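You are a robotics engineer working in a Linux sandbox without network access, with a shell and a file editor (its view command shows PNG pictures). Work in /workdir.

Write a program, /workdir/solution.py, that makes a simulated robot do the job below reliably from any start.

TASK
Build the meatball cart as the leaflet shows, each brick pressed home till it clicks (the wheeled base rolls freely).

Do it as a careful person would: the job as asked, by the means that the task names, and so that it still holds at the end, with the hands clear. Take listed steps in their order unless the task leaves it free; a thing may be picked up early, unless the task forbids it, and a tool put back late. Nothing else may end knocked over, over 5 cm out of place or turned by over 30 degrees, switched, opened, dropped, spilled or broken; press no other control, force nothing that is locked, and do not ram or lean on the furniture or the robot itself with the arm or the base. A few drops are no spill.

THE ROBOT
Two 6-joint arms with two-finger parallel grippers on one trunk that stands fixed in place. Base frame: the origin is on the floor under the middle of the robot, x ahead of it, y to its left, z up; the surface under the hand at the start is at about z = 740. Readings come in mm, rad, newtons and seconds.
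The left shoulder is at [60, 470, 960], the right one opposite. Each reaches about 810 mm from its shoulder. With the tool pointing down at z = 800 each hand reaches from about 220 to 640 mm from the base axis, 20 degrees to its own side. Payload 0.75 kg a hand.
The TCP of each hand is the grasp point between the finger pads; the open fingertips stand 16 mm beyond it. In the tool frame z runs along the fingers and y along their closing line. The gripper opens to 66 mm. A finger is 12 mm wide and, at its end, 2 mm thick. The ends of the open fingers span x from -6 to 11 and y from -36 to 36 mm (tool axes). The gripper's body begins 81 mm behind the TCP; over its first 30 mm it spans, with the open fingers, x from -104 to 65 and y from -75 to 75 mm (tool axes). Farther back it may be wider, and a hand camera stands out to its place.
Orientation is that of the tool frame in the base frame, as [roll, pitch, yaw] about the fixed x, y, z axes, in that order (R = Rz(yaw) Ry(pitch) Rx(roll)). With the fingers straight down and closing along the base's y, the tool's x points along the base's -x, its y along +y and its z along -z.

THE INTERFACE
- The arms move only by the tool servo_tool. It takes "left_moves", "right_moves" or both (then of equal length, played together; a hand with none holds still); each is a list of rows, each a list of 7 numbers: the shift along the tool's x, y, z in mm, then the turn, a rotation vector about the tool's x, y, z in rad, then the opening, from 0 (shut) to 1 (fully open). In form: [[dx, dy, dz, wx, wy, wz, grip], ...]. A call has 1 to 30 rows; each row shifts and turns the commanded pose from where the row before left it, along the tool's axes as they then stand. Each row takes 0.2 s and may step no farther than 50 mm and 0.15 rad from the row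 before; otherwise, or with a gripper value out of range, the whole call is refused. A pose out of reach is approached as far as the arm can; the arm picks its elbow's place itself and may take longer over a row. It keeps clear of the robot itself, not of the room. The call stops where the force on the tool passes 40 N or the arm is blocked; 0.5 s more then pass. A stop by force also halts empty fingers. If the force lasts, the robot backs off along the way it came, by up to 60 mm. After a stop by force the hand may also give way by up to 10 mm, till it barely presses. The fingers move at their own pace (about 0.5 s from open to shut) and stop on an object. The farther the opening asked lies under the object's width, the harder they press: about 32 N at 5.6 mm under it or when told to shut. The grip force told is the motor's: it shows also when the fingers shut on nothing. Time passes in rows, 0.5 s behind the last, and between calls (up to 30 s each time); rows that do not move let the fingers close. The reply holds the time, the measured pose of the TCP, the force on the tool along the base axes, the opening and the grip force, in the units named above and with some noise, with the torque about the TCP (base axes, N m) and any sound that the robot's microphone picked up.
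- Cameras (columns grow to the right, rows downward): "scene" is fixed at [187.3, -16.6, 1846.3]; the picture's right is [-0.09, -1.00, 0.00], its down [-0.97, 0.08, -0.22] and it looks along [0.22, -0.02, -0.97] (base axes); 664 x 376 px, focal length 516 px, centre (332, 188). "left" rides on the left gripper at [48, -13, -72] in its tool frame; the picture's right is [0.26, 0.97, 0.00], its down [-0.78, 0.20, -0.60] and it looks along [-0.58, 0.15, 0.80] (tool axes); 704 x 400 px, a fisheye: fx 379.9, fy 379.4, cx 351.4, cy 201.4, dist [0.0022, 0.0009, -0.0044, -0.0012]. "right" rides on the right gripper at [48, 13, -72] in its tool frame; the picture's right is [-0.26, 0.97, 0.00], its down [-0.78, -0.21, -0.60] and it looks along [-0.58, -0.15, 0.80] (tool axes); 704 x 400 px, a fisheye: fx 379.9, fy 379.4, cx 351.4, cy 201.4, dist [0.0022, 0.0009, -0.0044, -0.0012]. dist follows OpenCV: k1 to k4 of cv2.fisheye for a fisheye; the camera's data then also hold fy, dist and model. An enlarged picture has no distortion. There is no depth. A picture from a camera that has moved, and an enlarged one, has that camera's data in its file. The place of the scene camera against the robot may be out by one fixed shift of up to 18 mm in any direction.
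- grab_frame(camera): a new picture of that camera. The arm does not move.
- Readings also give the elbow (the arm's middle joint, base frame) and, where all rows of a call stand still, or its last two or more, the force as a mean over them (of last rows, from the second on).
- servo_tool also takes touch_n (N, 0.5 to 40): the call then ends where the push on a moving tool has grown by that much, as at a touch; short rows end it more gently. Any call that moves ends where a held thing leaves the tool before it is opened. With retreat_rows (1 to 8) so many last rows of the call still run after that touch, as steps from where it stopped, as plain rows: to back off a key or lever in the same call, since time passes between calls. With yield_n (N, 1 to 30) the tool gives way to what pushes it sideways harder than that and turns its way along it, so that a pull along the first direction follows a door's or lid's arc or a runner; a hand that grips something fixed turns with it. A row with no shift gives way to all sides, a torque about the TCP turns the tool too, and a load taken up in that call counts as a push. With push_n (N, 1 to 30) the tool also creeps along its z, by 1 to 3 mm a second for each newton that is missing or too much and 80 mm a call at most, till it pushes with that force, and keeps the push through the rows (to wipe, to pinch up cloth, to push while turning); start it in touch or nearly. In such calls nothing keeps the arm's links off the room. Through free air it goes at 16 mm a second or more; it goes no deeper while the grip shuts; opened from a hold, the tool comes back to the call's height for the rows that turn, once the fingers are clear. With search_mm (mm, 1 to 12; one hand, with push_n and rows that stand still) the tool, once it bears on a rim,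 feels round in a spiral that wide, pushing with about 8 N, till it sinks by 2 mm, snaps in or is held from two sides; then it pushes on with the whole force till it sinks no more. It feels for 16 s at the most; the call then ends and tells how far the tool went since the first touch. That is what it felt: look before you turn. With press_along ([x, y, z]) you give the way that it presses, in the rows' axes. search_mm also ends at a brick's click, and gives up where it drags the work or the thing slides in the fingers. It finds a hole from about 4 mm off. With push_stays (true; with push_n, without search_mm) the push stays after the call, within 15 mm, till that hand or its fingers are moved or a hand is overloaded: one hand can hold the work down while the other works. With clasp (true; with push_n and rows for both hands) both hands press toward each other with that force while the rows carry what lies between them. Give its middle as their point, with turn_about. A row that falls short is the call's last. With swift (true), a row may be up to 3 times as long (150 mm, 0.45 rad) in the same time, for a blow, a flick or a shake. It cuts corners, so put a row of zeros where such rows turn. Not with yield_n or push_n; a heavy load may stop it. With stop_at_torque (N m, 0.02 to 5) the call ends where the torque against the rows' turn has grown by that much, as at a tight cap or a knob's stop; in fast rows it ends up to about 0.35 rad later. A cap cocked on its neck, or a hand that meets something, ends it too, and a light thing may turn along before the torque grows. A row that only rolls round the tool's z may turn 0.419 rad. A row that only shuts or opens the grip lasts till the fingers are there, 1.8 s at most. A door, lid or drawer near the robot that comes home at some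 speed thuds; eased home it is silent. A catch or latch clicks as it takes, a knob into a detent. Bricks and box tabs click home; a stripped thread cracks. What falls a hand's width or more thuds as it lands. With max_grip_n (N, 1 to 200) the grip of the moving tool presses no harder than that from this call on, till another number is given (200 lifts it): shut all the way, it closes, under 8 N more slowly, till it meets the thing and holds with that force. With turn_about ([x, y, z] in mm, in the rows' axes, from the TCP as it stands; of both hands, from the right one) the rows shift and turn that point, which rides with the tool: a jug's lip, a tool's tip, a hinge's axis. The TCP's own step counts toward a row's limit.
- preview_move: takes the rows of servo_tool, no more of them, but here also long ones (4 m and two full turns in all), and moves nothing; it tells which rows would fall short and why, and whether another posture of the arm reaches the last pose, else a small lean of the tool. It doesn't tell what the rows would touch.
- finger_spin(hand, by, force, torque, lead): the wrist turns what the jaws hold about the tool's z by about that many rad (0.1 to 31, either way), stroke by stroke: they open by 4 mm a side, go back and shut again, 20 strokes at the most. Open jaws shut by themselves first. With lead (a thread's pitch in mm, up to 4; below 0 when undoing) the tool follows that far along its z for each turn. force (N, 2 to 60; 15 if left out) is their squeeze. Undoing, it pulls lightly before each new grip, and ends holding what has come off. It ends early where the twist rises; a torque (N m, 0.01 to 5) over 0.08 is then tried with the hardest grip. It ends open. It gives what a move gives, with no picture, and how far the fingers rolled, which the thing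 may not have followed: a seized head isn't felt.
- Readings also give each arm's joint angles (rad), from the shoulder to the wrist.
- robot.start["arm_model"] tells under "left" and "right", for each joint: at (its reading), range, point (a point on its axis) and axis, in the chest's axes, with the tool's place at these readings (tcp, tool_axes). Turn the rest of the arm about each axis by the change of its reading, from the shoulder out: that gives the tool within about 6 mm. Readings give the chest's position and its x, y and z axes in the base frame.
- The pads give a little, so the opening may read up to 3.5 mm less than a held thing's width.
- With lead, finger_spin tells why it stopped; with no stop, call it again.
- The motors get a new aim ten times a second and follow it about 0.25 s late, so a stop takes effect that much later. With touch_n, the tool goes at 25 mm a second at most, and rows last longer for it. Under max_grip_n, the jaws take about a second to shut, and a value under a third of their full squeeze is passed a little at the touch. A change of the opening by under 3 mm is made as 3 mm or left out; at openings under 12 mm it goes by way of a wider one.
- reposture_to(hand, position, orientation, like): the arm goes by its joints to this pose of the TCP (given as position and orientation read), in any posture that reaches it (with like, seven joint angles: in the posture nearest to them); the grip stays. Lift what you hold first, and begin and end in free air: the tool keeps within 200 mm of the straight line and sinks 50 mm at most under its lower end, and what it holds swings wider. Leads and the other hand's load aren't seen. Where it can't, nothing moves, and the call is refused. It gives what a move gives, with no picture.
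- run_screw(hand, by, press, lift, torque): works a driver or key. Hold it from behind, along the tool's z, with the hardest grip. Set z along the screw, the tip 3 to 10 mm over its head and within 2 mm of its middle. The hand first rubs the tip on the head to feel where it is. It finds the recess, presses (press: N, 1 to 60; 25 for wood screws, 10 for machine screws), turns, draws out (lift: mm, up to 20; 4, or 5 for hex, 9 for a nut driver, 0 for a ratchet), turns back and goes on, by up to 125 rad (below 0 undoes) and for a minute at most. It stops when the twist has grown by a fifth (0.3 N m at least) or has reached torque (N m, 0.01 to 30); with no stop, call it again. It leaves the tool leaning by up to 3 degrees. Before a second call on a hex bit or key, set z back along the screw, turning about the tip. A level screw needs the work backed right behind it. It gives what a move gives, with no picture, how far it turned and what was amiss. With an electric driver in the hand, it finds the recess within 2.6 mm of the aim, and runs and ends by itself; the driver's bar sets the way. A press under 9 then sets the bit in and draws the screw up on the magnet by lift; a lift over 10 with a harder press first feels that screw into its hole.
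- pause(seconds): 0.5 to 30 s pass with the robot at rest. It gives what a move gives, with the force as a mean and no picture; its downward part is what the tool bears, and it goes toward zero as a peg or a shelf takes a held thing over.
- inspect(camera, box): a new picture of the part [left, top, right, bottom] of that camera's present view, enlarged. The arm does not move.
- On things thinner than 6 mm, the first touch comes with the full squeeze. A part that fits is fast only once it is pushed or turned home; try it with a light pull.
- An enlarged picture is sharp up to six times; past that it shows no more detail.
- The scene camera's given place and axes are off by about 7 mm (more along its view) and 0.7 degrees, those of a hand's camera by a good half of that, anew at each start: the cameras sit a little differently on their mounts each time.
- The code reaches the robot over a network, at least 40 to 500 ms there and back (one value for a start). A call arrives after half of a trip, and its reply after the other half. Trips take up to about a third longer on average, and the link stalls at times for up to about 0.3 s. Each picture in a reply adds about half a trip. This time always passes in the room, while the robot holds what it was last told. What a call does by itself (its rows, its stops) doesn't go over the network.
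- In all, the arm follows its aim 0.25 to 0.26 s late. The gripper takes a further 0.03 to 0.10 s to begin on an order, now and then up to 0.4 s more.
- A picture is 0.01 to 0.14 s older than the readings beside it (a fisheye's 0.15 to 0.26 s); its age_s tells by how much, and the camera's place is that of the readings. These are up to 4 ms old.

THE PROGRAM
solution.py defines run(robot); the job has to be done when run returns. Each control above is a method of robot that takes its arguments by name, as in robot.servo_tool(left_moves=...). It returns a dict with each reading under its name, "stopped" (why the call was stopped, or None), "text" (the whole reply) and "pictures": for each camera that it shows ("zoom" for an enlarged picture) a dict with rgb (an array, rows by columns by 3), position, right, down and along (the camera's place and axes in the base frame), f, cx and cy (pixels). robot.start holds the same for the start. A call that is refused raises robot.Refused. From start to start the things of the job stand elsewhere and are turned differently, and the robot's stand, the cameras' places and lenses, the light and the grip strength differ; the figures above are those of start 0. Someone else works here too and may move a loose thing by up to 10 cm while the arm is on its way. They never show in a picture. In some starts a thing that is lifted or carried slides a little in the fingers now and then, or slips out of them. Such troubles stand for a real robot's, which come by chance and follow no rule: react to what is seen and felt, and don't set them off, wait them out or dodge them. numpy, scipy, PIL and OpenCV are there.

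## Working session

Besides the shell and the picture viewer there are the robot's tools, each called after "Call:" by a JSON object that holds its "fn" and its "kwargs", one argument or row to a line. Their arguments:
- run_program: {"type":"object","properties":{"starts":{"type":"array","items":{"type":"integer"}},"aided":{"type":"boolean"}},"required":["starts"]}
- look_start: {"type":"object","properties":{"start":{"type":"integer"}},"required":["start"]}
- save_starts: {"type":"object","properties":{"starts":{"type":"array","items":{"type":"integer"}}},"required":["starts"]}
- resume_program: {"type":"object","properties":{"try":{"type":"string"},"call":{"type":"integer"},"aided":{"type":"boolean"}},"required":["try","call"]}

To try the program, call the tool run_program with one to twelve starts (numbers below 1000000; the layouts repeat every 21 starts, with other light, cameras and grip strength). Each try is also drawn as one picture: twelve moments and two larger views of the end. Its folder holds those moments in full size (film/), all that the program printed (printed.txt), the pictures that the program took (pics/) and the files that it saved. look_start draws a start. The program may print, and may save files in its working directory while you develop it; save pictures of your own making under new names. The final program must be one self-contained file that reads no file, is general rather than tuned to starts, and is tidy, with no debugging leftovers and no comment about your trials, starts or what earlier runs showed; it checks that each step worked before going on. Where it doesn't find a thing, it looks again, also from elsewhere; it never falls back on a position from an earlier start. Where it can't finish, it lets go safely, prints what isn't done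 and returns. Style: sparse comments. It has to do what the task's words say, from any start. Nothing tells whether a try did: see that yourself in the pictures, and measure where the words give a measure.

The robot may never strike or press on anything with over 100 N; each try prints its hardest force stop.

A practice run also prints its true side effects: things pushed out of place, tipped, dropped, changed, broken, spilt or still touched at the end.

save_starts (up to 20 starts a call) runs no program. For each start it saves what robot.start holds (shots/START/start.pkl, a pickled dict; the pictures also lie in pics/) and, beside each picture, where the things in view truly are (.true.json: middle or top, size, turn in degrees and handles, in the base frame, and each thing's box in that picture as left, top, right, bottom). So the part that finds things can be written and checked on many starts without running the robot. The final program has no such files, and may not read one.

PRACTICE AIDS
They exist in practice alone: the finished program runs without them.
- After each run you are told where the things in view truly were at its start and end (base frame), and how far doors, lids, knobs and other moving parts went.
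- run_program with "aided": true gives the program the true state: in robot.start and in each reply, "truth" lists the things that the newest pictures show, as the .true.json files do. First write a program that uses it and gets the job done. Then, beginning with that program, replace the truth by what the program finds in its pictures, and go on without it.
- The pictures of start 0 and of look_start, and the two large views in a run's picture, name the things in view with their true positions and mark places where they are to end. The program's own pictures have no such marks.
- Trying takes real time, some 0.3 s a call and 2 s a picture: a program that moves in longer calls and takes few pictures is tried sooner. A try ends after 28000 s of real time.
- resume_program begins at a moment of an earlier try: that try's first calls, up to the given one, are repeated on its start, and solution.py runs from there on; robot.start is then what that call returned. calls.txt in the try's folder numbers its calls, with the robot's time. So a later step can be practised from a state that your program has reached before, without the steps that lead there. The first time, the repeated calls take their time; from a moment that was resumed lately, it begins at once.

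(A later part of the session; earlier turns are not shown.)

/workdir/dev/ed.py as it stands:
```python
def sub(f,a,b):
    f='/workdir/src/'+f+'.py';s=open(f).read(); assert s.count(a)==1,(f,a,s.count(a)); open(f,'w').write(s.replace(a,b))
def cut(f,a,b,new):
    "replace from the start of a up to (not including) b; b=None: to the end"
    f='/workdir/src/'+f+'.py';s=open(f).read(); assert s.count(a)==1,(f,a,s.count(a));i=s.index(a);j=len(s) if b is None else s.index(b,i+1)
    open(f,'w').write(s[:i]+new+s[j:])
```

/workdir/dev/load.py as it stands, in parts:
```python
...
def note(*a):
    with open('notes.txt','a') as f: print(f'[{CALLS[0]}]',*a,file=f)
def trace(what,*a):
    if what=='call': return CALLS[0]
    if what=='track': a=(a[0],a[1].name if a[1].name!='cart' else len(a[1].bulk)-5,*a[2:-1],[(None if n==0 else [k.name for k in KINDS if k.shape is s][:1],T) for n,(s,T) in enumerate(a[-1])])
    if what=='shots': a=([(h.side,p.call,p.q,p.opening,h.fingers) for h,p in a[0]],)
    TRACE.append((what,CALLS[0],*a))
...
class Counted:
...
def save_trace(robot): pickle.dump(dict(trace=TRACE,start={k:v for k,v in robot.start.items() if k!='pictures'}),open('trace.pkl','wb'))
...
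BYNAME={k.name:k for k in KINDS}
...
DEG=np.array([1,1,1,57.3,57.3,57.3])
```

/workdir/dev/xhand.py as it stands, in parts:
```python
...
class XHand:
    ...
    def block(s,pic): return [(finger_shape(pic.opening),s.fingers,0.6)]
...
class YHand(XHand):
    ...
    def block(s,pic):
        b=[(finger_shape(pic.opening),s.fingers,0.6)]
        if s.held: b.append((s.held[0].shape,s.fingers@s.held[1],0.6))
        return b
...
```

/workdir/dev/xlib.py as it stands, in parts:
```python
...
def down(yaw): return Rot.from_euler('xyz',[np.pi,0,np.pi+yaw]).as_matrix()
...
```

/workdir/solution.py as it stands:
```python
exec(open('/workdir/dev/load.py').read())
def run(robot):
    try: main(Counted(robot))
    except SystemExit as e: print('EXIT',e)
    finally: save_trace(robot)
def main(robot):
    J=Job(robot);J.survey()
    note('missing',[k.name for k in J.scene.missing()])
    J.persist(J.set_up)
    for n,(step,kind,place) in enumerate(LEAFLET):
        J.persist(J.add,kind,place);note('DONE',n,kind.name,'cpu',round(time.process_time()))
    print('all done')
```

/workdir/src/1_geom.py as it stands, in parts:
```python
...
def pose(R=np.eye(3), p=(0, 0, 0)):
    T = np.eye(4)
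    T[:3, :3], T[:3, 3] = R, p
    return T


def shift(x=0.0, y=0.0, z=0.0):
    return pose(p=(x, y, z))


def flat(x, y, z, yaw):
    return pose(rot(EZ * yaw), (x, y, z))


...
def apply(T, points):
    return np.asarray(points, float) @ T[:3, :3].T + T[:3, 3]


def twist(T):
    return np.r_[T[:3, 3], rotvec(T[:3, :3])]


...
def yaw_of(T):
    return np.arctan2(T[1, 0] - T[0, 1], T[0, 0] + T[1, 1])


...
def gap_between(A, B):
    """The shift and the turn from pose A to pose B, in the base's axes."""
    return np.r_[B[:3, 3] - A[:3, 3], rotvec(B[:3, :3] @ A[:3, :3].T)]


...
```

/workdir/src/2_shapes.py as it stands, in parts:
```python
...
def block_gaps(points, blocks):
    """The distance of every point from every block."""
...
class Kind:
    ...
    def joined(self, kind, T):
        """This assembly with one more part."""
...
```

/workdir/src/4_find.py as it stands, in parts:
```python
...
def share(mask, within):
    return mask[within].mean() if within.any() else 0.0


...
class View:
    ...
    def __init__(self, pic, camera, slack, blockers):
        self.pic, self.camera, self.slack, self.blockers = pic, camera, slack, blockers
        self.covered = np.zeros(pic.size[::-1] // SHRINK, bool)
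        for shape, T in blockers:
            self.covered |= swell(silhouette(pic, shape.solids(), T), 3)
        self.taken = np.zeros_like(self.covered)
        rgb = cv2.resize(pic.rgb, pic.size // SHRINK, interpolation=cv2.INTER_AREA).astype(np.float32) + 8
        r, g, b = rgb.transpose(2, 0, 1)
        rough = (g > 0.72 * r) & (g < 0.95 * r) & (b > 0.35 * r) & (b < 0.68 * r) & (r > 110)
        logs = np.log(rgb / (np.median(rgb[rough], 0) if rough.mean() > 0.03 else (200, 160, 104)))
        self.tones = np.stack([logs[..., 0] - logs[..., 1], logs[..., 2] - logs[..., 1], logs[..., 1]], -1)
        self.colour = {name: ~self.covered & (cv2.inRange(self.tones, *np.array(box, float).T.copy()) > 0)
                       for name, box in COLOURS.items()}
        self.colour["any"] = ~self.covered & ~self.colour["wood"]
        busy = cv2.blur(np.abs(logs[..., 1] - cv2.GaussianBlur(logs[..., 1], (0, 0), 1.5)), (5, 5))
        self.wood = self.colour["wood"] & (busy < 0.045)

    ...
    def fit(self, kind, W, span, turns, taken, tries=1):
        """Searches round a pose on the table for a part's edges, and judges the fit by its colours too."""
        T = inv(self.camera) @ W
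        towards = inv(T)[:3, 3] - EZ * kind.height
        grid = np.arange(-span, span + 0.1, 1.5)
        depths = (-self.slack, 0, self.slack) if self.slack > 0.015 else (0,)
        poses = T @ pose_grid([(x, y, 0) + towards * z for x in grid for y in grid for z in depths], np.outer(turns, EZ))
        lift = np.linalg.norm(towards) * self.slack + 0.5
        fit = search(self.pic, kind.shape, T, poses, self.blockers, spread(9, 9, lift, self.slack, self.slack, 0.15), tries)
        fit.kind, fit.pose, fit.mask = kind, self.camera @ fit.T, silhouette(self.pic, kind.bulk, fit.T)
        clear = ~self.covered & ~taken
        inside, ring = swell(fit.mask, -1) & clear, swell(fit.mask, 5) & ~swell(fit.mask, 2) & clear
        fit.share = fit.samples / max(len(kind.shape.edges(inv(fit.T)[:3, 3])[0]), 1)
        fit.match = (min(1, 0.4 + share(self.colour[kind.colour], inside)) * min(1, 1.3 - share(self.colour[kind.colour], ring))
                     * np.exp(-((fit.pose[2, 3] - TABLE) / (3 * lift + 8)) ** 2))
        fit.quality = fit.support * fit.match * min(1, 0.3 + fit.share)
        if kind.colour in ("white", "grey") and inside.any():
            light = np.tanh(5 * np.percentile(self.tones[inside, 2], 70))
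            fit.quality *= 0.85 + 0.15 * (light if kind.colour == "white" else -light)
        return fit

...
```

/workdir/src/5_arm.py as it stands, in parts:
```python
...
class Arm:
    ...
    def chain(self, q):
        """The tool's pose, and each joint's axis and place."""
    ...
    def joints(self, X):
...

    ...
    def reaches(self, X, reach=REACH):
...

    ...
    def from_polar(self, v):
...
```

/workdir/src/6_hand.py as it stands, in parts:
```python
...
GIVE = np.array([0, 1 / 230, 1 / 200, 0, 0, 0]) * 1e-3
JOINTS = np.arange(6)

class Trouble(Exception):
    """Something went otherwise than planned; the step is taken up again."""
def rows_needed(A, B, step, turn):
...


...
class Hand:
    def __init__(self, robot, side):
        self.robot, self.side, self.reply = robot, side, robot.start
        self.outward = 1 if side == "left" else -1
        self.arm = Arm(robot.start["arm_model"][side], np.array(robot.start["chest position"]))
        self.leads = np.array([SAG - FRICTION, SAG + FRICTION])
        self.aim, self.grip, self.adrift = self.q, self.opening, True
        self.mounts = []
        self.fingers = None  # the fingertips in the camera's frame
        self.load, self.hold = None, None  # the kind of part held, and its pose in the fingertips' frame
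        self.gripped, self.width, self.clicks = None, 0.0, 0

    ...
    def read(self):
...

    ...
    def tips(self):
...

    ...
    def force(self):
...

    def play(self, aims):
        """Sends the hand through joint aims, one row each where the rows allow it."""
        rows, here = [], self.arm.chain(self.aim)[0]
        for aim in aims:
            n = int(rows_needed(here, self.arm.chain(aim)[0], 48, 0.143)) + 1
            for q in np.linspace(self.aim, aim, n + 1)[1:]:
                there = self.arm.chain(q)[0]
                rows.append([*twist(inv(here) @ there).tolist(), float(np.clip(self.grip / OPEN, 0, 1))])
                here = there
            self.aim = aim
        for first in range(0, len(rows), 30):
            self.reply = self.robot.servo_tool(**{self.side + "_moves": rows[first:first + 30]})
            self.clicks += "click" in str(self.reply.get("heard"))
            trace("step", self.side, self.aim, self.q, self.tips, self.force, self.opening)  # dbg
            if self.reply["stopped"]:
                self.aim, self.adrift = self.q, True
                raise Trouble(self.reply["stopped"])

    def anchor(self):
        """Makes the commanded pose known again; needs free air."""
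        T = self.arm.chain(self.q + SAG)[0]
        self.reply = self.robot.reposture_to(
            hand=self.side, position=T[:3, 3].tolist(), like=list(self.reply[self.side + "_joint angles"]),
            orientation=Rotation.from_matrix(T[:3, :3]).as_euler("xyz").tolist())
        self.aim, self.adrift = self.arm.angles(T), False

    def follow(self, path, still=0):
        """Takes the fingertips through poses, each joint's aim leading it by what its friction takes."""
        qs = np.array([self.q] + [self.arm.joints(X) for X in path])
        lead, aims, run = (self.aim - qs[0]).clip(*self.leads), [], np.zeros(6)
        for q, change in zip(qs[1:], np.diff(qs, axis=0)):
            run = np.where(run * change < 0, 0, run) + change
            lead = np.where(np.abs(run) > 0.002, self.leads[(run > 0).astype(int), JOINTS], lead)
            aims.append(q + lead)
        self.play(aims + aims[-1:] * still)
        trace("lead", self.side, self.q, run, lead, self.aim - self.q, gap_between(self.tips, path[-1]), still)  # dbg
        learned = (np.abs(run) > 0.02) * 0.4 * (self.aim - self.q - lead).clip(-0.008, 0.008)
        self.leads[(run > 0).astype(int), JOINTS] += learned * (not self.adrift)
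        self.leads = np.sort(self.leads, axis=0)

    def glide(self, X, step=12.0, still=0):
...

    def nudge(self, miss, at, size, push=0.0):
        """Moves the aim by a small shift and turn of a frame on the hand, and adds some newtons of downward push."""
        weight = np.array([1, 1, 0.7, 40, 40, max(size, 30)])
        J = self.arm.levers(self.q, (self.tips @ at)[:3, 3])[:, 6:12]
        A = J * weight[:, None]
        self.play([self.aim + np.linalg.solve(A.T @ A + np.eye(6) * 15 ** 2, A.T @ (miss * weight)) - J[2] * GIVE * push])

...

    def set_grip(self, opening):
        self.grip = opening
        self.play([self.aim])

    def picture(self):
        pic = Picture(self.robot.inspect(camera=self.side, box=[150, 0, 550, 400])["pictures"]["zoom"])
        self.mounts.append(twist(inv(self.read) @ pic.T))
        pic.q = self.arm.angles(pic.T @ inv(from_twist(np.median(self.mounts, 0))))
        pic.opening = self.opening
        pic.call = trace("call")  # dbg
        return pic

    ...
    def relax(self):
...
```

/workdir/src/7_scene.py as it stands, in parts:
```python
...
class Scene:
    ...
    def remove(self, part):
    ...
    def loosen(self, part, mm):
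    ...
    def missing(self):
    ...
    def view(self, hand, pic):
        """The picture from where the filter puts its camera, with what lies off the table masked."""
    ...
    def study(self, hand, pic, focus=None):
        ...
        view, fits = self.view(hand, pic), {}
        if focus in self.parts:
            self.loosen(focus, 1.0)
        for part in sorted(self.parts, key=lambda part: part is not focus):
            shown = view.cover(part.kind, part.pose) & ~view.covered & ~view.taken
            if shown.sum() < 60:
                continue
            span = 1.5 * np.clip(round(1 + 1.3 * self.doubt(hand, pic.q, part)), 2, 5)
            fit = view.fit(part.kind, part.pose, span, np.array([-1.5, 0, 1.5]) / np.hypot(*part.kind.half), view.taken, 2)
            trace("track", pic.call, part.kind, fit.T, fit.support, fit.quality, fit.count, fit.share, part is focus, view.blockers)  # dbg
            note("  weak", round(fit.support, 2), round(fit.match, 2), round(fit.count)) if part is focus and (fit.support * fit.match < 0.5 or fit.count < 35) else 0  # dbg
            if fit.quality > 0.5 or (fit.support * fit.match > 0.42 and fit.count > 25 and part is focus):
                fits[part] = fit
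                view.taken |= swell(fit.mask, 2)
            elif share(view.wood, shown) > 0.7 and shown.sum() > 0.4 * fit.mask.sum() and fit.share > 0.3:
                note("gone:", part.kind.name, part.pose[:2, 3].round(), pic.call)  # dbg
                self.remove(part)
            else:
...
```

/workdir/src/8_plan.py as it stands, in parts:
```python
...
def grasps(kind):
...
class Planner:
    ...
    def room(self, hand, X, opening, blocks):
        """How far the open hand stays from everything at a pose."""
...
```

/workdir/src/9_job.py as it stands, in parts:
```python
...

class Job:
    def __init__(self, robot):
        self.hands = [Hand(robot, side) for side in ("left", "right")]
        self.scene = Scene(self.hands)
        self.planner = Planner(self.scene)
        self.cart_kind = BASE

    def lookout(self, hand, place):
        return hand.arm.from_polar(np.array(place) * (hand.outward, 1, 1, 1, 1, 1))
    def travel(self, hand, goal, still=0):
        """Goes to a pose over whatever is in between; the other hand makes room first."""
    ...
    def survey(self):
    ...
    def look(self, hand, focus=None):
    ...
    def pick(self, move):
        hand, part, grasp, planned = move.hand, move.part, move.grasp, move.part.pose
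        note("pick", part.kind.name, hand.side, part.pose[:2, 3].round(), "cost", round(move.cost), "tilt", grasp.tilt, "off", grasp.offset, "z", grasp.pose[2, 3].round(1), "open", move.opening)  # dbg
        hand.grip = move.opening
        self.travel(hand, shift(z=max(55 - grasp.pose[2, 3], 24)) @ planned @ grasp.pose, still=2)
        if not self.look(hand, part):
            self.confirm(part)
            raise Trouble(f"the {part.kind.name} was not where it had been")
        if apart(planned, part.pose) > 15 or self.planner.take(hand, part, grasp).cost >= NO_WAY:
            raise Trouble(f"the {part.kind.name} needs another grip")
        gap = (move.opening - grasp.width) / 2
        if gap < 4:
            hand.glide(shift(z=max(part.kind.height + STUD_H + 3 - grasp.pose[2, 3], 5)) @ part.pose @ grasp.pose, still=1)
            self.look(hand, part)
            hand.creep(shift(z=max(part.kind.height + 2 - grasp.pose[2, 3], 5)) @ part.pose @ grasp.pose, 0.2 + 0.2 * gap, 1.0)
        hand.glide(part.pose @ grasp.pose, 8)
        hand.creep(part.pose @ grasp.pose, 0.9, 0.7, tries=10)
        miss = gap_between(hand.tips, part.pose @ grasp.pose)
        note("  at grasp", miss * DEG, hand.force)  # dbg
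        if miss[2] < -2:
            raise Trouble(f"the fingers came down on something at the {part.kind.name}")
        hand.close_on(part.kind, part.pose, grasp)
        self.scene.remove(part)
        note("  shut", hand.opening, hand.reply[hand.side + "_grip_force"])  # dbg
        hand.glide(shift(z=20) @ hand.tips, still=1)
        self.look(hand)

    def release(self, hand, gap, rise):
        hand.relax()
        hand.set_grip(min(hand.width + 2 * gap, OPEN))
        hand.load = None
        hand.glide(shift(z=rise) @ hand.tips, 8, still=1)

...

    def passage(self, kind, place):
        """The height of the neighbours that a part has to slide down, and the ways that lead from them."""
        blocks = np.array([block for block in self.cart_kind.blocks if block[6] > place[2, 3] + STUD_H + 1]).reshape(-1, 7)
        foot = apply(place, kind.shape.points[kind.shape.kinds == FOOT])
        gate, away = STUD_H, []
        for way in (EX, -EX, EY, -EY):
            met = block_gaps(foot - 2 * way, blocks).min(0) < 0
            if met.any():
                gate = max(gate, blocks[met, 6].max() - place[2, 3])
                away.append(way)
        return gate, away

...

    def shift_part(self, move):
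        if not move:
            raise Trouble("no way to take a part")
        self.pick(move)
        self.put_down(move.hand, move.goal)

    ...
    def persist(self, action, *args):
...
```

```bash
cd /workdir; cat > dev/sol_bounce.py <<'E'
exec(open('/workdir/dev/load.py').read())
def run(robot):
    robot=Counted(robot);out=[]
    for side in ('left','right'):
      hand=Hand(robot,side);hand.anchor();arm=hand.arm;o=hand.outward
      for r,tilt in ((340,0),(440,0),(590,0.28))[:3 if side=='left' else 2]:
        X=arm.from_polar(np.array([0.1*o,r,900,0,tilt,0.5]))
        hand.glide(X,40,still=1)
        for name,h,step,exc,last in (('vert',10,3,0,0),('exc',10,3,1,0),('exc fast',12,6,1,0),('exc ease',10,3,1,1),('exc slow',10,1.5,1,0)):
            bias=np.zeros(6);res=[]
            for n in range(9):
                qt=arm.joints(X);qu=arm.joints(shift(z=h)@X);e=np.array([0.008,0,0,0.012,0.012,0.012])*exc
                e[4]*=np.sign(qu[4]-qt[4])
                dn=(qt-qu-e>0).astype(int)
                ld=hand.leads[dn,JOINTS]+bias;lu=hand.leads[1-dn,JOINTS]+bias
                if not exc: ld[[0,3,5]]=lu[[0,3,5]]=bias[[0,3,5]]
                ts=np.arange(1,int(round(h/step))+1)/int(round(h/step))
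                if last: ts=np.r_[ts[:-1],1-.5/len(ts),1-.15/len(ts),1]
                aims=[qu+e+lu]*3+[qu+e*.5+ld]+[qu+(qt-qu)*t+ld+e*max(0,.5-t) for t in ts]
                hand.play(aims+aims[-1:])
                res.append(gap_between(X,hand.tips));dq=qt-hand.q
                bias+=dq*(0.9 if n==0 else 0.5 if n==1 else 0.3)
            res=np.array(res);R=rot(-EZ*0.1*o);p=res[:,:3]@R.T
            print(side,r,name,'first',p[0],'second',p[1],'rms',np.sqrt((p[2:]**2).mean(0)),np.degrees(res[2:,3:].std(0)))
E
cp dev/sol_bounce.py solution.py
```

```text
(no output)
```

Call:
{"fn": "run_program", "kwargs": {
  "starts": [5]
}}

```text
start 5: the program crashed; ended at 288 s after 122 calls; force stops 0; side effects: none; picture: runs/019_start5/film.png
truly, at the start (base frame, mm): dark grey wheeled base middle [665.0, 373.0, 758.0], turned -33.0 degrees; blue two-by-four brick middle [498.0, 268.0, 752.0], turned -42.0 degrees; blue two-by-four brick middle [392.0, 462.0, 752.0], turned -87.0 degrees; white one-by-four brick middle [483.0, 4.0, 752.0], turned 85.0 degrees; light green round brick middle [632.0, -326.0, 752.0], turned -159.0 degrees; yellow three-by-four building plate middle [365.0, -371.0, 745.0], turned -81.0 degrees; yellow three-by-four building plate middle [497.0, 480.0, 745.0], turned -131.0 degrees; grey round brick middle [434.0, -27.0, 752.0], turned -111.0 degrees; black two-by-two building plate middle [603.0, 139.0, 745.0], turned -121.0 degrees; orange two-by-two brick middle [587.0, 59.0, 752.0], turned -5.0 degrees; white round brick middle [622.0, -56.0, 752.0], turned 79.0 degrees; red round brick middle [308.0, 471.0, 752.0], turned 132.0 degrees; white one-by-four window frame middle [373.0, 323.0, 761.0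], turned 5.0 degrees; white one-by-four window frame middle [405.0, -87.0, 761.0], turned 20.0 degrees; red two-by-eight building plate middle [569.0, -152.0, 745.0], turned 30.0 degrees; red two-by-three sloped brick middle [544.0, 377.0, 752.0], turned 78.0 degrees
truly, at the end (base frame, mm): dark grey wheeled base middle [665.0, 373.0, 758.0], turned -33.0 degrees; blue two-by-four brick middle [498.0, 268.0, 752.0], turned -42.0 degrees; blue two-by-four brick middle [392.0, 462.0, 752.0], turned -87.0 degrees; white one-by-four brick middle [483.0, 4.0, 752.0], turned 85.0 degrees; light green round brick middle [632.0, -326.0, 752.0], turned -159.0 degrees; yellow three-by-four building plate middle [365.0, -371.0, 745.0], turned -81.0 degrees; yellow three-by-four building plate middle [497.0, 480.0, 745.0], turned -131.0 degrees; grey round brick middle [434.0, -27.0, 752.0], turned -111.0 degrees; black two-by-two building plate middle [603.0, 139.0, 745.0], turned -121.0 degrees; orange two-by-two brick middle [587.0, 59.0, 752.0], turned -5.0 degrees; white round brick middle [622.0, -56.0, 752.0], turned 79.0 degrees; red round brick middle [308.0, 471.0, 752.0], turned 132.0 degrees; white one-by-four window frame middle [373.0, 323.0, 761.0], turned 5.0 degrees; white one-by-four window frame middle [405.0, -87.0, 761.0], turned 20.0 degrees; red two-by-eight building plate middle [569.0, -152.0, 745.0], turned 30.0 degrees; red two-by-three sloped brick middle [544.0, 377.0, 752.0], turned 78.0 degrees
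left 340 vert first [-0.49  1.76  0.7 ] second [ 0.72 -1.38  0.9 ] rms [0.47 0.52 0.67] [0.08 0.09 0.11]
left 340 exc first [ 0.76 -0.58  1.51] second [-1.63  0.05  0.49] rms [0.43 1.1  0.89] [0.16 0.1  0.09]
left 340 exc fast first [ 0.65 -0.05  2.  ] second [-0.09  0.07 -0.19] rms [0.86 0.8  0.96] [0.12 0.19 0.09]
left 340 exc ease first [ 0.1  -0.68  2.1 ] second [-0.58  1.31  1.22] rms [0.62 0.88 0.84] [0.15 0.16 0.04]
left 340 exc slow first [0.81 1.12 2.29] second [-0.08  0.02  0.31] rms [0.69 0.36 1.17] [0.14 0.14 0.19]
left 440 vert first [-0.32  2.6   2.9 ] second [ 0.04 -0.26  0.7 ] rms [0.84 0.65 0.69] [0.07 0.15 0.1 ]
left 440 exc first [0.2  0.96 4.71] second [0.71 0.58 0.2 ] rms [0.71 0.63 0.45] [0.12 0.14 0.09]
left 440 exc fast first [1.5  1.33 3.59] second [-0.55  0.87  1.74] rms [0.41 0.96 1.24] [0.16 0.11 0.16]
left 440 exc ease first [-0.03 -0.07  3.62] second [ 0.58 -0.58  0.5 ] rms [0.68 0.81 0.75] [0.17 0.13 0.09]
left 440 exc slow first [1.95 0.75 4.2 ] second [ 0.01 -0.09  1.01] rms [0.42 0.64 0.59] [0.15 0.16 0.15]
left 590 vert first [-61.32  -1.71 -12.7 ] second [-62.38   0.39 -11.86] rms [71.25  0.86 16.91] [0.03 0.28 0.04]
left 590 exc first [-62.14   0.18 -12.93] second [-64.66   2.09  -8.66] rms [77.88  2.09 13.94] [0.08 0.53 0.13]
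left 590 exc fast first [-65.8    5.07  -3.2 ] second [-65.3   -0.59 -14.39] rms [106.38   1.62  21.08] [0.11 0.3  0.13]
Traceback (most recent call last):
  File "solution.py", line 20, in run
    hand.play(aims+aims[-1:])
    ~~~~~~~~~^^^^^^^^^^^^^^^^
  File "/workdir/src/6_hand.py", line 74, in play
    self.reply = self.robot.servo_tool(**{self.side + "_moves": rows[first:first + 30]})
                 ~~~~~~~~~~~~~~~~~~~~~^^^^^^^^^^^^^^^^^^^^^^^^^^^^^^^^^^^^^^^^^^^^^^^^^^
  File "<string>", line 20, in call
Refused: row 1 steps farther than a row can; nothing moved
```

```bash
cd /workdir; cat > dev/sol_bounce.py <<'E'
exec(open('/workdir/dev/load.py').read())
def run(robot):
    robot=Counted(robot);out=[]
    hand=Hand(robot,'left');hand.anchor();arm=hand.arm
    X=arm.from_polar(np.array([0.0,410,830,0,0,0.5]))
    hand.glide(shift(z=60)@X,40,still=1);hand.glide(X,20,still=1)
    qt=arm.joints(X);qu=arm.joints(shift(z=10)@X);dn=(qt-qu>0).astype(int)
    ld=hand.leads[dn,JOINTS].copy();lu=hand.leads[1-dn,JOINTS].copy();ld[[0,3,5]]=lu[[0,3,5]]=0
    for name,ts,still in (('3 rows',np.arange(1,4)/3,1),('8 rows',np.arange(1,9)/8,1),('3 rows, 6 still',np.arange(1,4)/3,6)):
        print(name)
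        for n in range(8):
            aims=[qu+lu]*3+[qu+ld]+[qu+(qt-qu)*t+ld for t in ts]
            hand.play(aims+aims[-1:]*still)
            print(gap_between(X,hand.tips)[:3],(hand.q-qt)*1e3,hand.force)
    print('hold still')
    for n in range(5):
        hand.play([hand.aim]*5);print(gap_between(X,hand.tips)[:3],(hand.q-qt)*1e3,hand.force)
    print('azimuth ramp')
    for n in range(12):
        hand.play([hand.aim+np.array([0.001,0,0,0,0,0])]);print(gap_between(X,hand.tips)[:3],(hand.q-qt)*1e3,hand.force)
E
cp dev/sol_bounce.py solution.py
```

```text
(no output)
```

Call:
{"fn": "run_program", "kwargs": {
  "starts": [5]
}}

```text
start 5: the program ran to its end; ended at 94 s after 44 calls; force stops 0; side effects: none; picture: runs/020_start5/film.png
truly, at the start (base frame, mm): dark grey wheeled base middle [665.0, 373.0, 758.0], turned -33.0 degrees; blue two-by-four brick middle [498.0, 268.0, 752.0], turned -42.0 degrees; blue two-by-four brick middle [392.0, 462.0, 752.0], turned -87.0 degrees; white one-by-four brick middle [483.0, 4.0, 752.0], turned 85.0 degrees; light green round brick middle [632.0, -326.0, 752.0], turned -159.0 degrees; yellow three-by-four building plate middle [365.0, -371.0, 745.0], turned -81.0 degrees; yellow three-by-four building plate middle [497.0, 480.0, 745.0], turned -131.0 degrees; grey round brick middle [434.0, -27.0, 752.0], turned -111.0 degrees; black two-by-two building plate middle [603.0, 139.0, 745.0], turned -121.0 degrees; orange two-by-two brick middle [587.0, 59.0, 752.0], turned -5.0 degrees; white round brick middle [622.0, -56.0, 752.0], turned 79.0 degrees; red round brick middle [308.0, 471.0, 752.0], turned 132.0 degrees; white one-by-four window frame middle [373.0, 323.0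, 761.0], turned 5.0 degrees; white one-by-four window frame middle [405.0, -87.0, 761.0], turned 20.0 degrees; red two-by-eight building plate middle [569.0, -152.0, 745.0], turned 30.0 degrees; red two-by-three sloped brick middle [544.0, 377.0, 752.0], turned 78.0 degrees
truly, at the end (base frame, mm): dark grey wheeled base middle [665.0, 373.0, 758.0], turned -33.0 degrees; blue two-by-four brick middle [498.0, 268.0, 752.0], turned -42.0 degrees; blue two-by-four brick middle [392.0, 462.0, 752.0], turned -87.0 degrees; white one-by-four brick middle [483.0, 4.0, 752.0], turned 85.0 degrees; light green round brick middle [632.0, -326.0, 752.0], turned -159.0 degrees; yellow three-by-four building plate middle [365.0, -371.0, 745.0], turned -81.0 degrees; yellow three-by-four building plate middle [497.0, 480.0, 745.0], turned -131.0 degrees; grey round brick middle [434.0, -27.0, 752.0], turned -111.0 degrees; black two-by-two building plate middle [603.0, 139.0, 745.0], turned -121.0 degrees; orange two-by-two brick middle [587.0, 59.0, 752.0], turned -5.0 degrees; white round brick middle [622.0, -56.0, 752.0], turned 79.0 degrees; red round brick middle [308.0, 471.0, 752.0], turned 132.0 degrees; white one-by-four window frame middle [373.0, 323.0, 761.0], turned 5.0 degrees; white one-by-four window frame middle [405.0, -87.0, 761.0], turned 20.0 degrees; red two-by-eight building plate middle [569.0, -152.0, 745.0], turned 30.0 degrees; red two-by-three sloped brick middle [544.0, 377.0, 752.0], turned 78.0 degrees
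[0.4 0.9 5.4]
8 rows
[-0.53  0.29  2.2 ] [-0.06 -5.98  1.12  1.7   4.11  1.57] [1.7 0.2 4.3]
[-0.41  0.17  1.19] [ 0.16 -4.8   3.18  0.54 -0.9   2.44] [2.3 0.  4. ]
[-0.38 -0.73  2.38] [-1.55 -7.96  3.61 -0.62  0.07  3.39] [ 2.8 -0.8  5.7]
[-1.04 -0.62  1.4 ] [-1.82 -5.57  3.67  0.63  1.62  2.41] [-1.5 -0.4  4.2]
[-1.38  0.46  0.81] [ 0.88 -4.03  3.51  0.52  2.56  0.18] [-2.4 -0.2  3.6]
[-1.25  0.35  1.6 ] [ 1.1  -6.19  3.9  -0.63  2.58  2.06] [ 1.  -0.4  4.3]
[-1.25  0.61  1.81] [ 0.19 -6.19  3.07  2.86  4.11  3.16] [ 1.  -0.4  3.5]
[-0.53  0.8   1.8 ] [ 1.15 -5.25  1.51  1.7   2.98  4.78] [3.3 0.1 4.4]
3 rows, 6 still
[-0.    0.68  2.19] [ 1.38 -5.59  0.45  0.53  2.61  5.67] [2.5 0.5 4.5]
[0.81 0.41 0.79] [-0.19 -1.34 -0.98  2.68 -1.15  2.87] [1.7 1.1 4.2]
[-0.79 -0.1   0.89] [-1.42 -5.82  6.11  2.7  -3.76 -0.38] [ 2.1 -0.3  3.7]
[-0.23  0.2   0.5 ] [-0.3  -2.01  1.35  1.7  -0.1   3.32] [ 2.5 -0.9  3.9]
[-0.11  0.16  0.89] [ 0.16 -3.43  2.11  0.55 -1.2  -0.56] [2.6 0.4 3.9]
[ 0.1  -0.01  2.39] [-1.17 -6.19  0.65  2.7   2.07 -3.12] [0.6 0.3 5.1]
[-1.04  0.28  2.2 ] [-0.07 -7.33  3.36  1.7   3.21 -1.44] [ 1.4 -1.3  4.4]
[-2.24  0.48  0.9 ] [ 0.4  -8.13  9.98  1.71 -2.61  0.02] [1.4 0.5 3.9]
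hold still
[-2.47  0.48  0.61] [ 0.37 -6.91  9.15  1.8  -0.77 -0.07] [0.4 0.1 4. ]
[-2.37  0.18  0.11] [-0.36 -5.7   9.16  1.8  -1.98 -0.8 ] [1.3 0.1 3.4]
[-2.57  0.18 -0.09] [-0.36 -5.86 10.24  1.8  -2.9  -0.8 ] [ 0.4 -0.7  3.3]
[-2.79  0.18 -0.39] [-0.6  -5.35 10.62  2.37 -2.9  -3.36] [-0.5 -0.4  2.3]
[-3.09  0.28 -0.39] [-0.36 -6.16 11.97  2.37 -3.45 -3.13] [0.5 0.3 2.4]
azimuth ramp
[-3.09  0.28 -0.49] [-0.36 -5.97 12.06  2.37 -3.73 -3.13] [-1.6  0.2  2.5]
[-3.19  0.38 -0.59] [-0.11 -6.05 12.6   2.37 -4.19 -2.89] [-0.5 -1.   3.7]
[-3.29  0.98 -0.79] [ 1.34 -5.95 13.25  2.38 -4.94 -1.43] [-4.2 -0.5  2. ]
[-3.09  1.88 -0.79] [ 3.53 -5.42 12.36  2.38 -4.59  0.75] [-4.1 -0.6  2.8]
[-2.99  1.98 -0.89] [ 3.78 -4.96 12.    2.39 -4.69  1.  ] [-3.8 -0.5  2.1]
[-3.1   1.95 -0.89] [ 4.71 -4.67 11.52  0.04 -3.45  3.27] [-1.9  0.6  1.4]
[-3.13  2.66 -0.88] [ 5.95 -3.73  9.94  1.21 -1.06  2.84] [ 2.2 -0.6  0.7]
[-3.33  2.75 -0.88] [ 6.19 -4.26 10.84  1.2  -1.42  1.1 ] [-0.7  0.   0.8]
[-3.43  2.75 -0.98] [ 6.2  -4.34 11.38  1.2  -1.88  1.1 ] [-0.9 -0.6 -1.1]
[-3.44  4.54 -1.08] [10.58 -4.14 11.44  1.2  -2.15  1.48] [-0.7  0.6  0.3]
[-3.54  4.54 -1.08] [10.58 -4.4  11.89  1.2  -2.33  1.48] [-0.3 -0.4  0.1]
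[-3.57  4.66 -1.07] [10.36 -3.46 10.31  2.37  0.06  1.58] [-0.8  0.2  0.4]
```

```bash
cd /workdir; python3 dev/show.py 018_start5 517,386 018_start2 579 og
```

```text
(no output)
```

View /tmp/s.png

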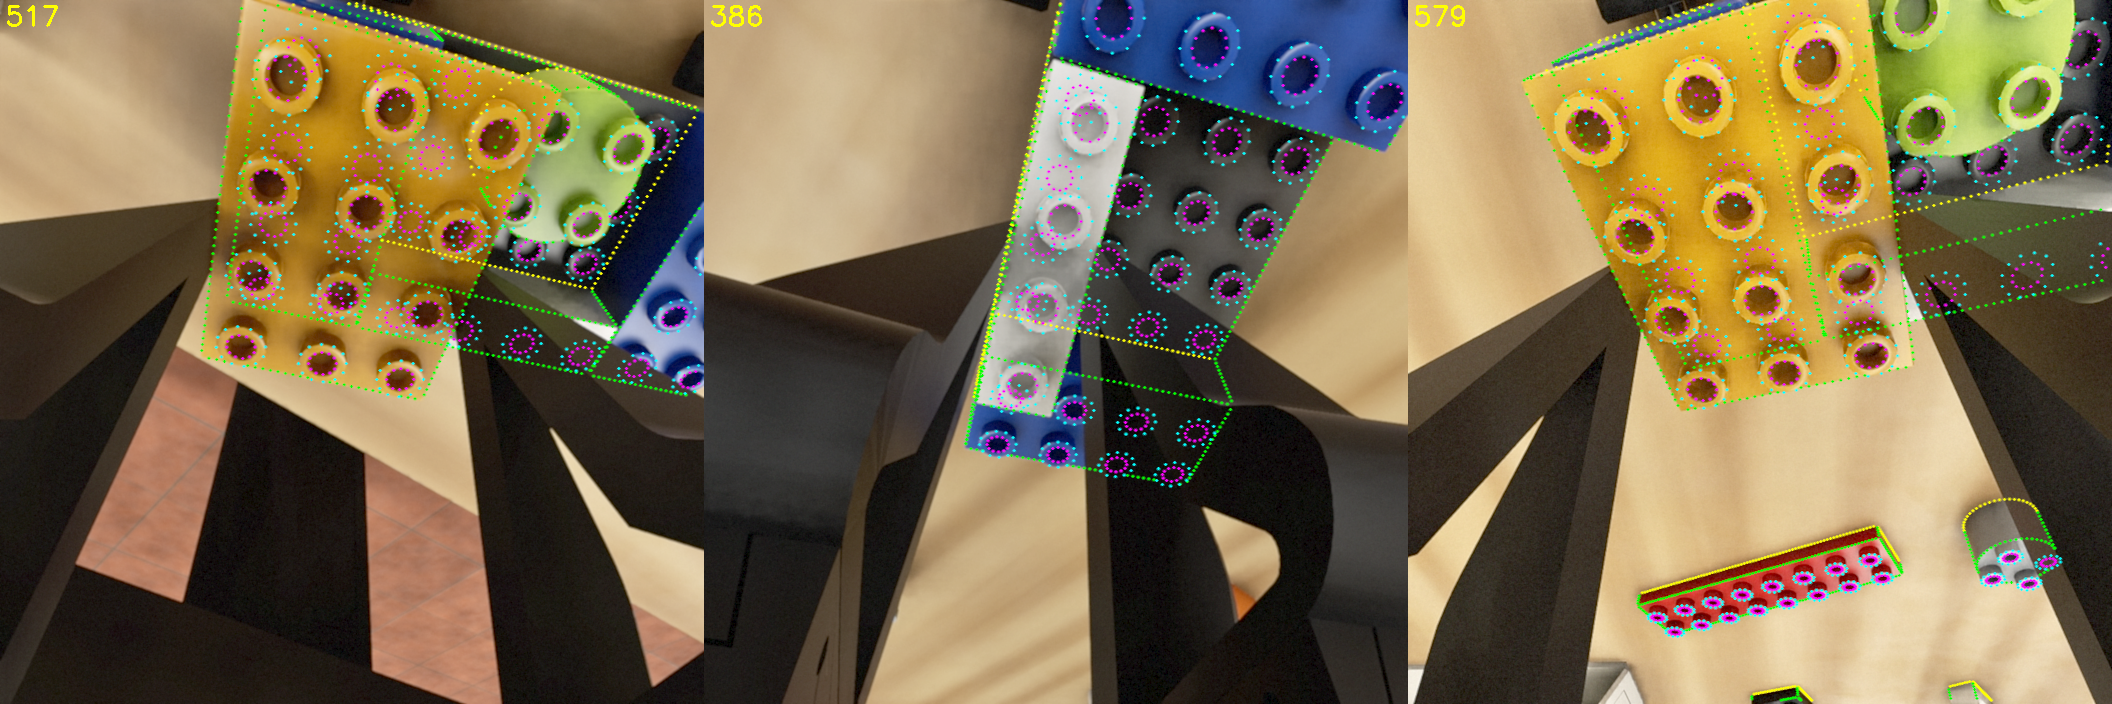

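```bash
cd /workdir; cat > /tmp/e.py <<'E'
exec(open('/workdir/dev/ed.py').read())
sub('4_find',"""        fit.match = (min(1, 0.4 + share(self.colour[kind.colour], inside)) * min(1, 1.3 - share(self.colour[kind.colour], ring))
                     * np.exp(-((fit.pose[2, 3] - TABLE) / (3 * lift + 8)) ** 2))
""","""        spill = 0 if kind.colour == "any" else share(self.colour[kind.colour], ring)
        fit.match = (min(1, 0.4 + share(self.colour[kind.colour], inside)) * min(1, 1.3 - spill)
                     * np.exp(-((fit.pose[2, 3] - TABLE) / (3 * lift + 8)) ** 2))
""")
sub('4_find',"(b < 0.68 * r) & (r > 110)","(b < 0.68 * r) & (r > 110) & ~self.covered")
cut('7_scene',"            fit = view.fit(part.kind, part.pose, span,","            trace(\"track\"","""            turns = np.array([-1.5, 0, 1.5]) / np.hypot(*part.kind.half)
            fit = view.fit(part.kind, part.pose, span, turns, view.taken, 2)
            if part is focus and part.kind.form == "base" and fit.support < 0.75:
                rolled = [view.fit(part.kind, part.pose @ shift(x), 7.5, turns, view.taken) for x in (-PITCH, PITCH)]
                fit = max(fit, *rolled, key=lambda each: each.support * each.match + 0.1 * (each is fit))
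""")
cut('6_hand',"    def play(self, aims):","    def anchor","""    def ask(self, call, **arguments):
        reply = getattr(self.robot, call)(**arguments)
        self.clicks += "click" in str(reply.get("heard"))
        return reply

    def play(self, aims):
        \"\"\"Sends the hand through joint aims, one row each where the rows allow it.\"\"\"
        rows, here = [], self.arm.chain(self.aim)[0]
        for aim in aims:
            n = int(rows_needed(here, self.arm.chain(aim)[0], 48, 0.143)) + 1
            for q in np.linspace(self.aim, aim, n + (n > 1) + 1)[1:]:
                there = self.arm.chain(q)[0]
                rows.append([*twist(inv(here) @ there).tolist(), float(np.clip(self.grip / OPEN, 0, 1))])
                here = there
            self.aim = aim
        for first in range(0, len(rows), 30):
            self.reply = self.ask("servo_tool", **{self.side + "_moves": rows[first:first + 30]})
            trace("step", self.side, self.aim, self.q, self.tips, self.force, self.opening)  # dbg
            if self.reply["stopped"]:
                self.aim, self.adrift = self.q, True
                raise Trouble(self.reply["stopped"])

""")
sub('6_hand',"""self.robot.reposture_to(
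            hand=self.side,""","""self.ask(
            "reposture_to", hand=self.side,""")
sub('6_hand',"self.robot.inspect(camera","self.ask(\"inspect\", camera")
sub('6_hand',"        self.play(aims + aims[-1:] * still)\n","        self.goal, self.trim = qs[-1], lead\n        self.play(aims + aims[-1:] * still)\n")
sub('6_hand',"        self.mounts = []\n","        self.goal, self.trim = self.q, SAG  # the joint angles last gone for, and the lead that their aim had\n        self.mounts = []\n")
cut('6_hand',"    def nudge(","    def set_grip","""    def sink(self, X, rise=0.0):
        \"\"\"Comes down on a pose in one sweep, with the lead learned so far; may first rise to start afresh.\"\"\"
        start, self.goal, aims = self.goal, self.arm.joints(X), []
        if rise:
            start = self.arm.joints(shift(z=rise) @ X)
            band = np.diff(self.leads, axis=0)[0] * np.sign(start - self.goal) * PITCHING
            aims = [start + self.trim + band] * 3 + [start + self.trim]
        rows = int(np.linalg.norm((self.arm.tips(start) - X)[:3, 3]) / 3.5) + 1
        self.play([*aims, *np.linspace(start, self.goal, rows + 1)[1:] + self.trim, self.goal + self.trim])

    def settle(self, X, near, at=np.eye(4), hops=6):
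        \"\"\"Hops onto a pose in free air until a frame on the hand is near it, axis by axis (mm).\"\"\"
        for n in range(hops):
            self.sink(X, 10)
            self.trim = self.trim + (self.goal - self.q) * max(0.8 - 0.3 * n, 0.3)
            miss = inv(X @ at) @ self.tips @ at
            if (np.abs(miss[:3, 3]) < np.array(near) * (1 + n / hops)).all() and abs(yaw_of(miss)) < 0.008:
                break
        trace("settled", n, miss[:3, 3])  # dbg
        return n

    def bear(self, force, floor):
        \"\"\"Pushes down harder and harder, till something clicks, the force is reached or the fingertips are too low.\"\"\"
        clicks = self.clicks
        for _ in range(12):
            spare = min(force - self.force[2], 37 - np.linalg.norm(self.force))
            if self.clicks > clicks or spare < 1 or self.tips[2, 3] < floor:
                break
            levers = self.arm.levers(self.q, self.tips[:3, 3])[2, 6:12]
            self.play([self.aim - levers * GIVE * min(spare, 6) * part for part in (0.5, 1)])

""")
sub('6_hand',"JOINTS = np.arange(6)","JOINTS, PITCHING = np.arange(6), np.array([0, 1, 1, 0, 1, 0])")

cut('9_job',"        gap = (move.opening - grasp.width) / 2","        hand.close_on","""        self.straddle(hand, part, grasp)
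""")
sub('9_job',"    def release(self","""    def straddle(self, hand, part, grasp):
        \"\"\"Lowers the open fingers round a part.\"\"\"
        gap, above = (hand.grip - grasp.width) / 2, max(part.kind.height + STUD_H + 3 - grasp.pose[2, 3], 5)
        grounded = grasp.pose[2, 3] < 1 + 5 * abs(grasp.tilt)
        upright = pose(grasp.pose[:3, :3].T @ flat(0, 0, 0, yaw_of(grasp.pose @ pose(DOWN)))[:3, :3])

        def goal(height, across=0.0):
            return shift(z=height - 1.2 * grounded) @ part.pose @ grasp.pose @ shift(0, across)

        for across in (0, 0, 0.8, -0.8, 1.6, -1.6):
            if gap < 4 or hand.tips[2, 3] < goal(above)[2, 3]:
                hand.glide(goal(above), still=1)
                if not self.look(hand, part):
                    break
                hand.settle(goal(above, across), (1.5, 0.25 + 0.2 * gap, 1.5), upright)
                hand.sink(goal(0, across))
            else:
                hand.glide(goal(0), 8, still=1)
            for n in range(5):
                x, y, z = (inv(goal(0, across) @ upright) @ hand.tips @ upright)[:3, 3]
                note("  at", np.array([x, y, z]), hand.force.round())  # dbg
                if z > 3.5 and (hand.force[2] > 7 or n or gap < 4):
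                    break
                if abs(x) < 1.5 + n / 2 and abs(y) < 2.5 and -1 - n / 4 - grounded < z < 1.8 + n / 4:
                    return
                hand.trim = hand.trim + (hand.goal - hand.q) * 0.7
                hand.sink(goal(0, across), 8)
        raise Trouble(f"the fingers do not get round the {part.kind.name}")

    def release(self""")
cut('9_job',"    def passage(","    def shift_part","""    def watch(self, seat):
        if not self.look(seat.hand, seat.cart):
            raise Trouble("the cart is not where it was")

    def thread(self, seat):
        \"\"\"Lowers a part past the tall neighbours that stand close to its place.\"\"\"
        hand = seat.hand
        for _ in range(10):
            n = hand.settle(seat.over(seat.gate + 3, 1), (0.5, 0.6, 1.4), hand.hold)
            hand.sink(seat.over(seat.gate - 5, 1))
            self.scene.loosen(seat.cart, 2)
            self.watch(seat)
            note("  thread", n, seat.offset() * DEG, hand.force.round())  # dbg
            if seat.offset()[2] < seat.gate - 2.5 and np.linalg.norm(seat.offset()[3:5]) < 0.035:
                return
            hand.glide(seat.over(seat.gate + 5, 1), 8, still=1)
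            self.watch(seat)
        raise Trouble(f"the {hand.load.name} does not pass its neighbours")

    def land(self, seat):
        \"\"\"Sets a part on its studs and presses. Tells whether it clicked; if not, it is lifted for another try.\"\"\"
        hand, kind, clicks = seat.hand, seat.kind, seat.hand.clicks
        floor = seat.over(-2)[2, 3]
        n = hand.settle(seat.over(seat.top + 2.8), (0.6, 0.6, 1.3), hand.hold, 2 if seat.slot else 6)
        hand.sink(seat.over(0.5))
        first = seat.offset(), hand.force  # dbg
        hand.bear(min(8 + 2.6 * kind.nx * kind.ny, 29 if kind.height > PLATE else 22), floor)
        note("  land", n, first[0][:3], first[1][2], "->", seat.offset()[:3], hand.force[2], "CLICK" * (hand.clicks - clicks))  # dbg
        if hand.clicks == clicks:
            seat.roll_along()
            self.watch(seat)
            offset = seat.offset()
            note("  seen", offset * DEG)  # dbg
            if seat.engaged():
                hand.bear(36, floor)
                note("  hard", seat.offset()[:3], hand.force[2], "CLICK" * (hand.clicks - clicks))  # dbg
                if hand.clicks == clicks:
                    self.thumb(seat)
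        if hand.clicks == clicks:
            hand.relax()
            hand.glide(seat.over(seat.top + 5), 8, still=1)
            hand.trim = trim
            self.scene.loosen(seat.cart, 3)
            self.watch(seat)
        return hand.clicks > clicks

    def thumb(self, seat):
        raise SystemExit("thumb")

    def mount(self, hand, cart, place):
        seat = Seat(hand, cart, place)
        note("mount", seat.kind.name, "gate", round(seat.gate, 1), seat.aside, "roll", hand.arm.joints(seat.over(0))[5].round(2))  # dbg
        checkpoint(self, locals())  # dbg
        self.travel(hand, seat.over(cart.kind.height + STUD_H + 14 - place[2, 3]), still=2)
        self.watch(seat)
        hand.glide(seat.over(seat.gate + 4, 1), 8, still=1)
        self.watch(seat)
        for _ in range(16):
            X = seat.over(0)
            if not hand.arm.reaches(X) or self.planner.room(hand, X, hand.width, self.scene.blocks()) < 0.2:
                raise Trouble(f"the {seat.kind.name} cannot be pressed on as it is held")
            if seat.offset()[2] > seat.gate - 2 > seat.top:
                self.thread(seat)
            if self.land(seat):
                break
        else:
            raise Trouble(f"the {seat.kind.name} does not find its studs")
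        seat.roll_along()
        self.cart_kind = cart.kind = cart.kind.joined(seat.kind, place)
        self.scene.stock = [cart.kind] + self.scene.stock[1:]
        self.scene.stock.remove(seat.kind)
        self.scene.loosen(cart, 3)
        self.release(hand, 2, 30)
        self.look(hand, cart)

""")
sub('9_job',"        hand.sink(seat.over(0.5))\n","        trim = hand.trim\n        hand.sink(seat.over(0.5))\n")
sub('9_job',"class Job:","""class Seat:
    \"\"\"A held part's place on the cart, with the neighbours that it has to slide down.\"\"\"

    def __init__(self, hand, cart, place):
        self.hand, self.cart, self.place, self.kind = hand, cart, place, hand.load
        blocks = np.array([block for block in cart.kind.blocks if block[6] > place[2, 3] + STUD_H + 1]).reshape(-1, 7)
        foot = apply(place, self.kind.shape.points[self.kind.shape.kinds == FOOT])
        self.gate, self.aside = STUD_H, np.zeros(3)
        for way in (EX, -EX, EY, -EY):
            met = block_gaps(foot - 2 * way, blocks).min(0) < 0
            if met.any():
                self.gate = max(self.gate, blocks[met, 6].max() - place[2, 3])
                self.aside += 1.8 * way
        self.top = self.gate if self.gate < 10 else STUD_H
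        self.slot = self.gate > 10 and not self.aside.any()

    def over(self, height, aside=0):
        \"\"\"The fingertips' pose that holds the part so high over its place.\"\"\"
        return self.cart.pose @ shift(*self.aside * aside + EZ * height) @ self.place @ inv(self.hand.hold)

    def offset(self):
        \"\"\"The part's shift and turn from its place, in the cart's axes.\"\"\"
        return gap_between(self.place, inv(self.cart.pose) @ self.hand.tips @ self.hand.hold)

    def engaged(self):
        offset = self.offset()
        return np.hypot(*offset[:2]) < 0.6 and offset[2] < 3.6

    def roll_along(self):
        \"\"\"A cart that the part bears on has followed the hand.\"\"\"
        self.cart.pose = self.cart.pose @ shift(self.offset()[0])


class Job:""")
E
python3 /tmp/e.py; cat >> dev/load.py <<'E'
import io
def _globals(): return {id(k):k.name for k in KINDS}
class _P(pickle.Pickler):
    def persistent_id(s,o):
        if isinstance(o,Counted): return 'robot'
        if isinstance(o,Kind) and id(o) in _G: return o.name
class _U(pickle.Unpickler):
    def persistent_load(s,i): return s.robot if i=='robot' else BYNAME[i]
    def find_class(s,m,n): return globals()[n] if n in('Job','Hand','Arm','Scene','Planner','Part','Kind','Shape','Seat','Move','Grasp') else super().find_class(m,n)
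_G=_globals()
def checkpoint(job,extra=None):
    import sys,types
    mod=sys.modules.setdefault('ck',types.ModuleType('ck'))
    for n in('Job','Hand','Arm','Scene','Planner','Part','Kind','Shape','Seat','Move','Grasp'):
        c=globals()[n];c.__module__='ck';setattr(mod,n,c)
    with open(f'ck_{CALLS[0]}.pkl','wb') as f: _P(f).dump((job,{k:v for k,v in (extra or {}).items() if k!='self'}))
def restore(robot,run,call):
    u=_U(open(glob.glob(f'/workdir/runs/{run}*')[0]+f'/ck_{call}.pkl','rb'));u.robot=robot;CALLS[0]=call
    return u.load()
E
cat > dev/sol_full.py <<'E'
exec(open('/workdir/dev/load.py').read())
RESUME=None
def run(robot):
    try: main(Counted(robot))
    except SystemExit as e: print('EXIT',e)
    finally: save_trace(robot)
def main(robot):
    if RESUME:
        J,x=restore(robot,*RESUME)
        if 'place' in x: J.persist(lambda:J.mount(x['hand'],x['cart'],x['place']) or True)
    else:
        J=Job(robot);J.survey()
        note('missing',[k.name for k in J.scene.missing()])
        J.persist(J.set_up)
    for n,(step,kind,place) in list(enumerate(LEAFLET))[len(STOCK)-len(J.scene.stock):]:
        checkpoint(J)
        J.persist(J.add,kind,place);note('DONE',n,kind.name,'cpu',round(time.process_time()))
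    print('all done')
E
cp dev/sol_full.py solution.py
cat > dev/n.sh <<'E'
#!/bin/bash
# n.sh run [pattern to drop]
cut -c1-150 /workdir/runs/$1*/notes.txt | grep -v -E "dropped|fingers (l|r)|held|found|look|heard|shut|down|${2:-xxxx}" | sed -E 's/ +/ /g; s/\[ /[/g; s/ \]/]/g; s/([0-9]\.[0-9])[0-9]+/\1/g; s/\.([] ])/\1/g; s/ (brick|plate)//; s/^\[([0-9]+)\]/\1/'
E
python3 -c "
exec(open('/workdir/dev/load.py').read())
g=grasps(BLUE)[20]
up=pose(g.pose[:3, :3].T @ flat(0, 0, 0, yaw_of(g.pose @ pose(DOWN)))[:3, :3]);print(g.pose@up)
g=grasps(BASE)[-1]
up=pose(g.pose[:3, :3].T @ flat(0, 0, 0, yaw_of(g.pose @ pose(DOWN)))[:3, :3]);print(g.pose,g.pose@up)"
```

```text
[[-1.  -0.   0.  -2. ]
 [ 0.  -1.   0.   0. ]
 [-0.   0.   1.   6.2]
 [ 0.   0.   0.   1. ]]
[[-0.51  0.71  0.49  2.69]
 [ 0.51  0.71 -0.49 -2.69]
 [-0.69  0.   -0.72 35.54]
 [ 0.    0.    0.    1.  ]] [[ 0.71  0.71 -0.    2.69]
 [-0.71  0.71  0.   -2.69]
 [-0.   -0.    1.   35.54]
 [ 0.    0.    0.    1.  ]]
```

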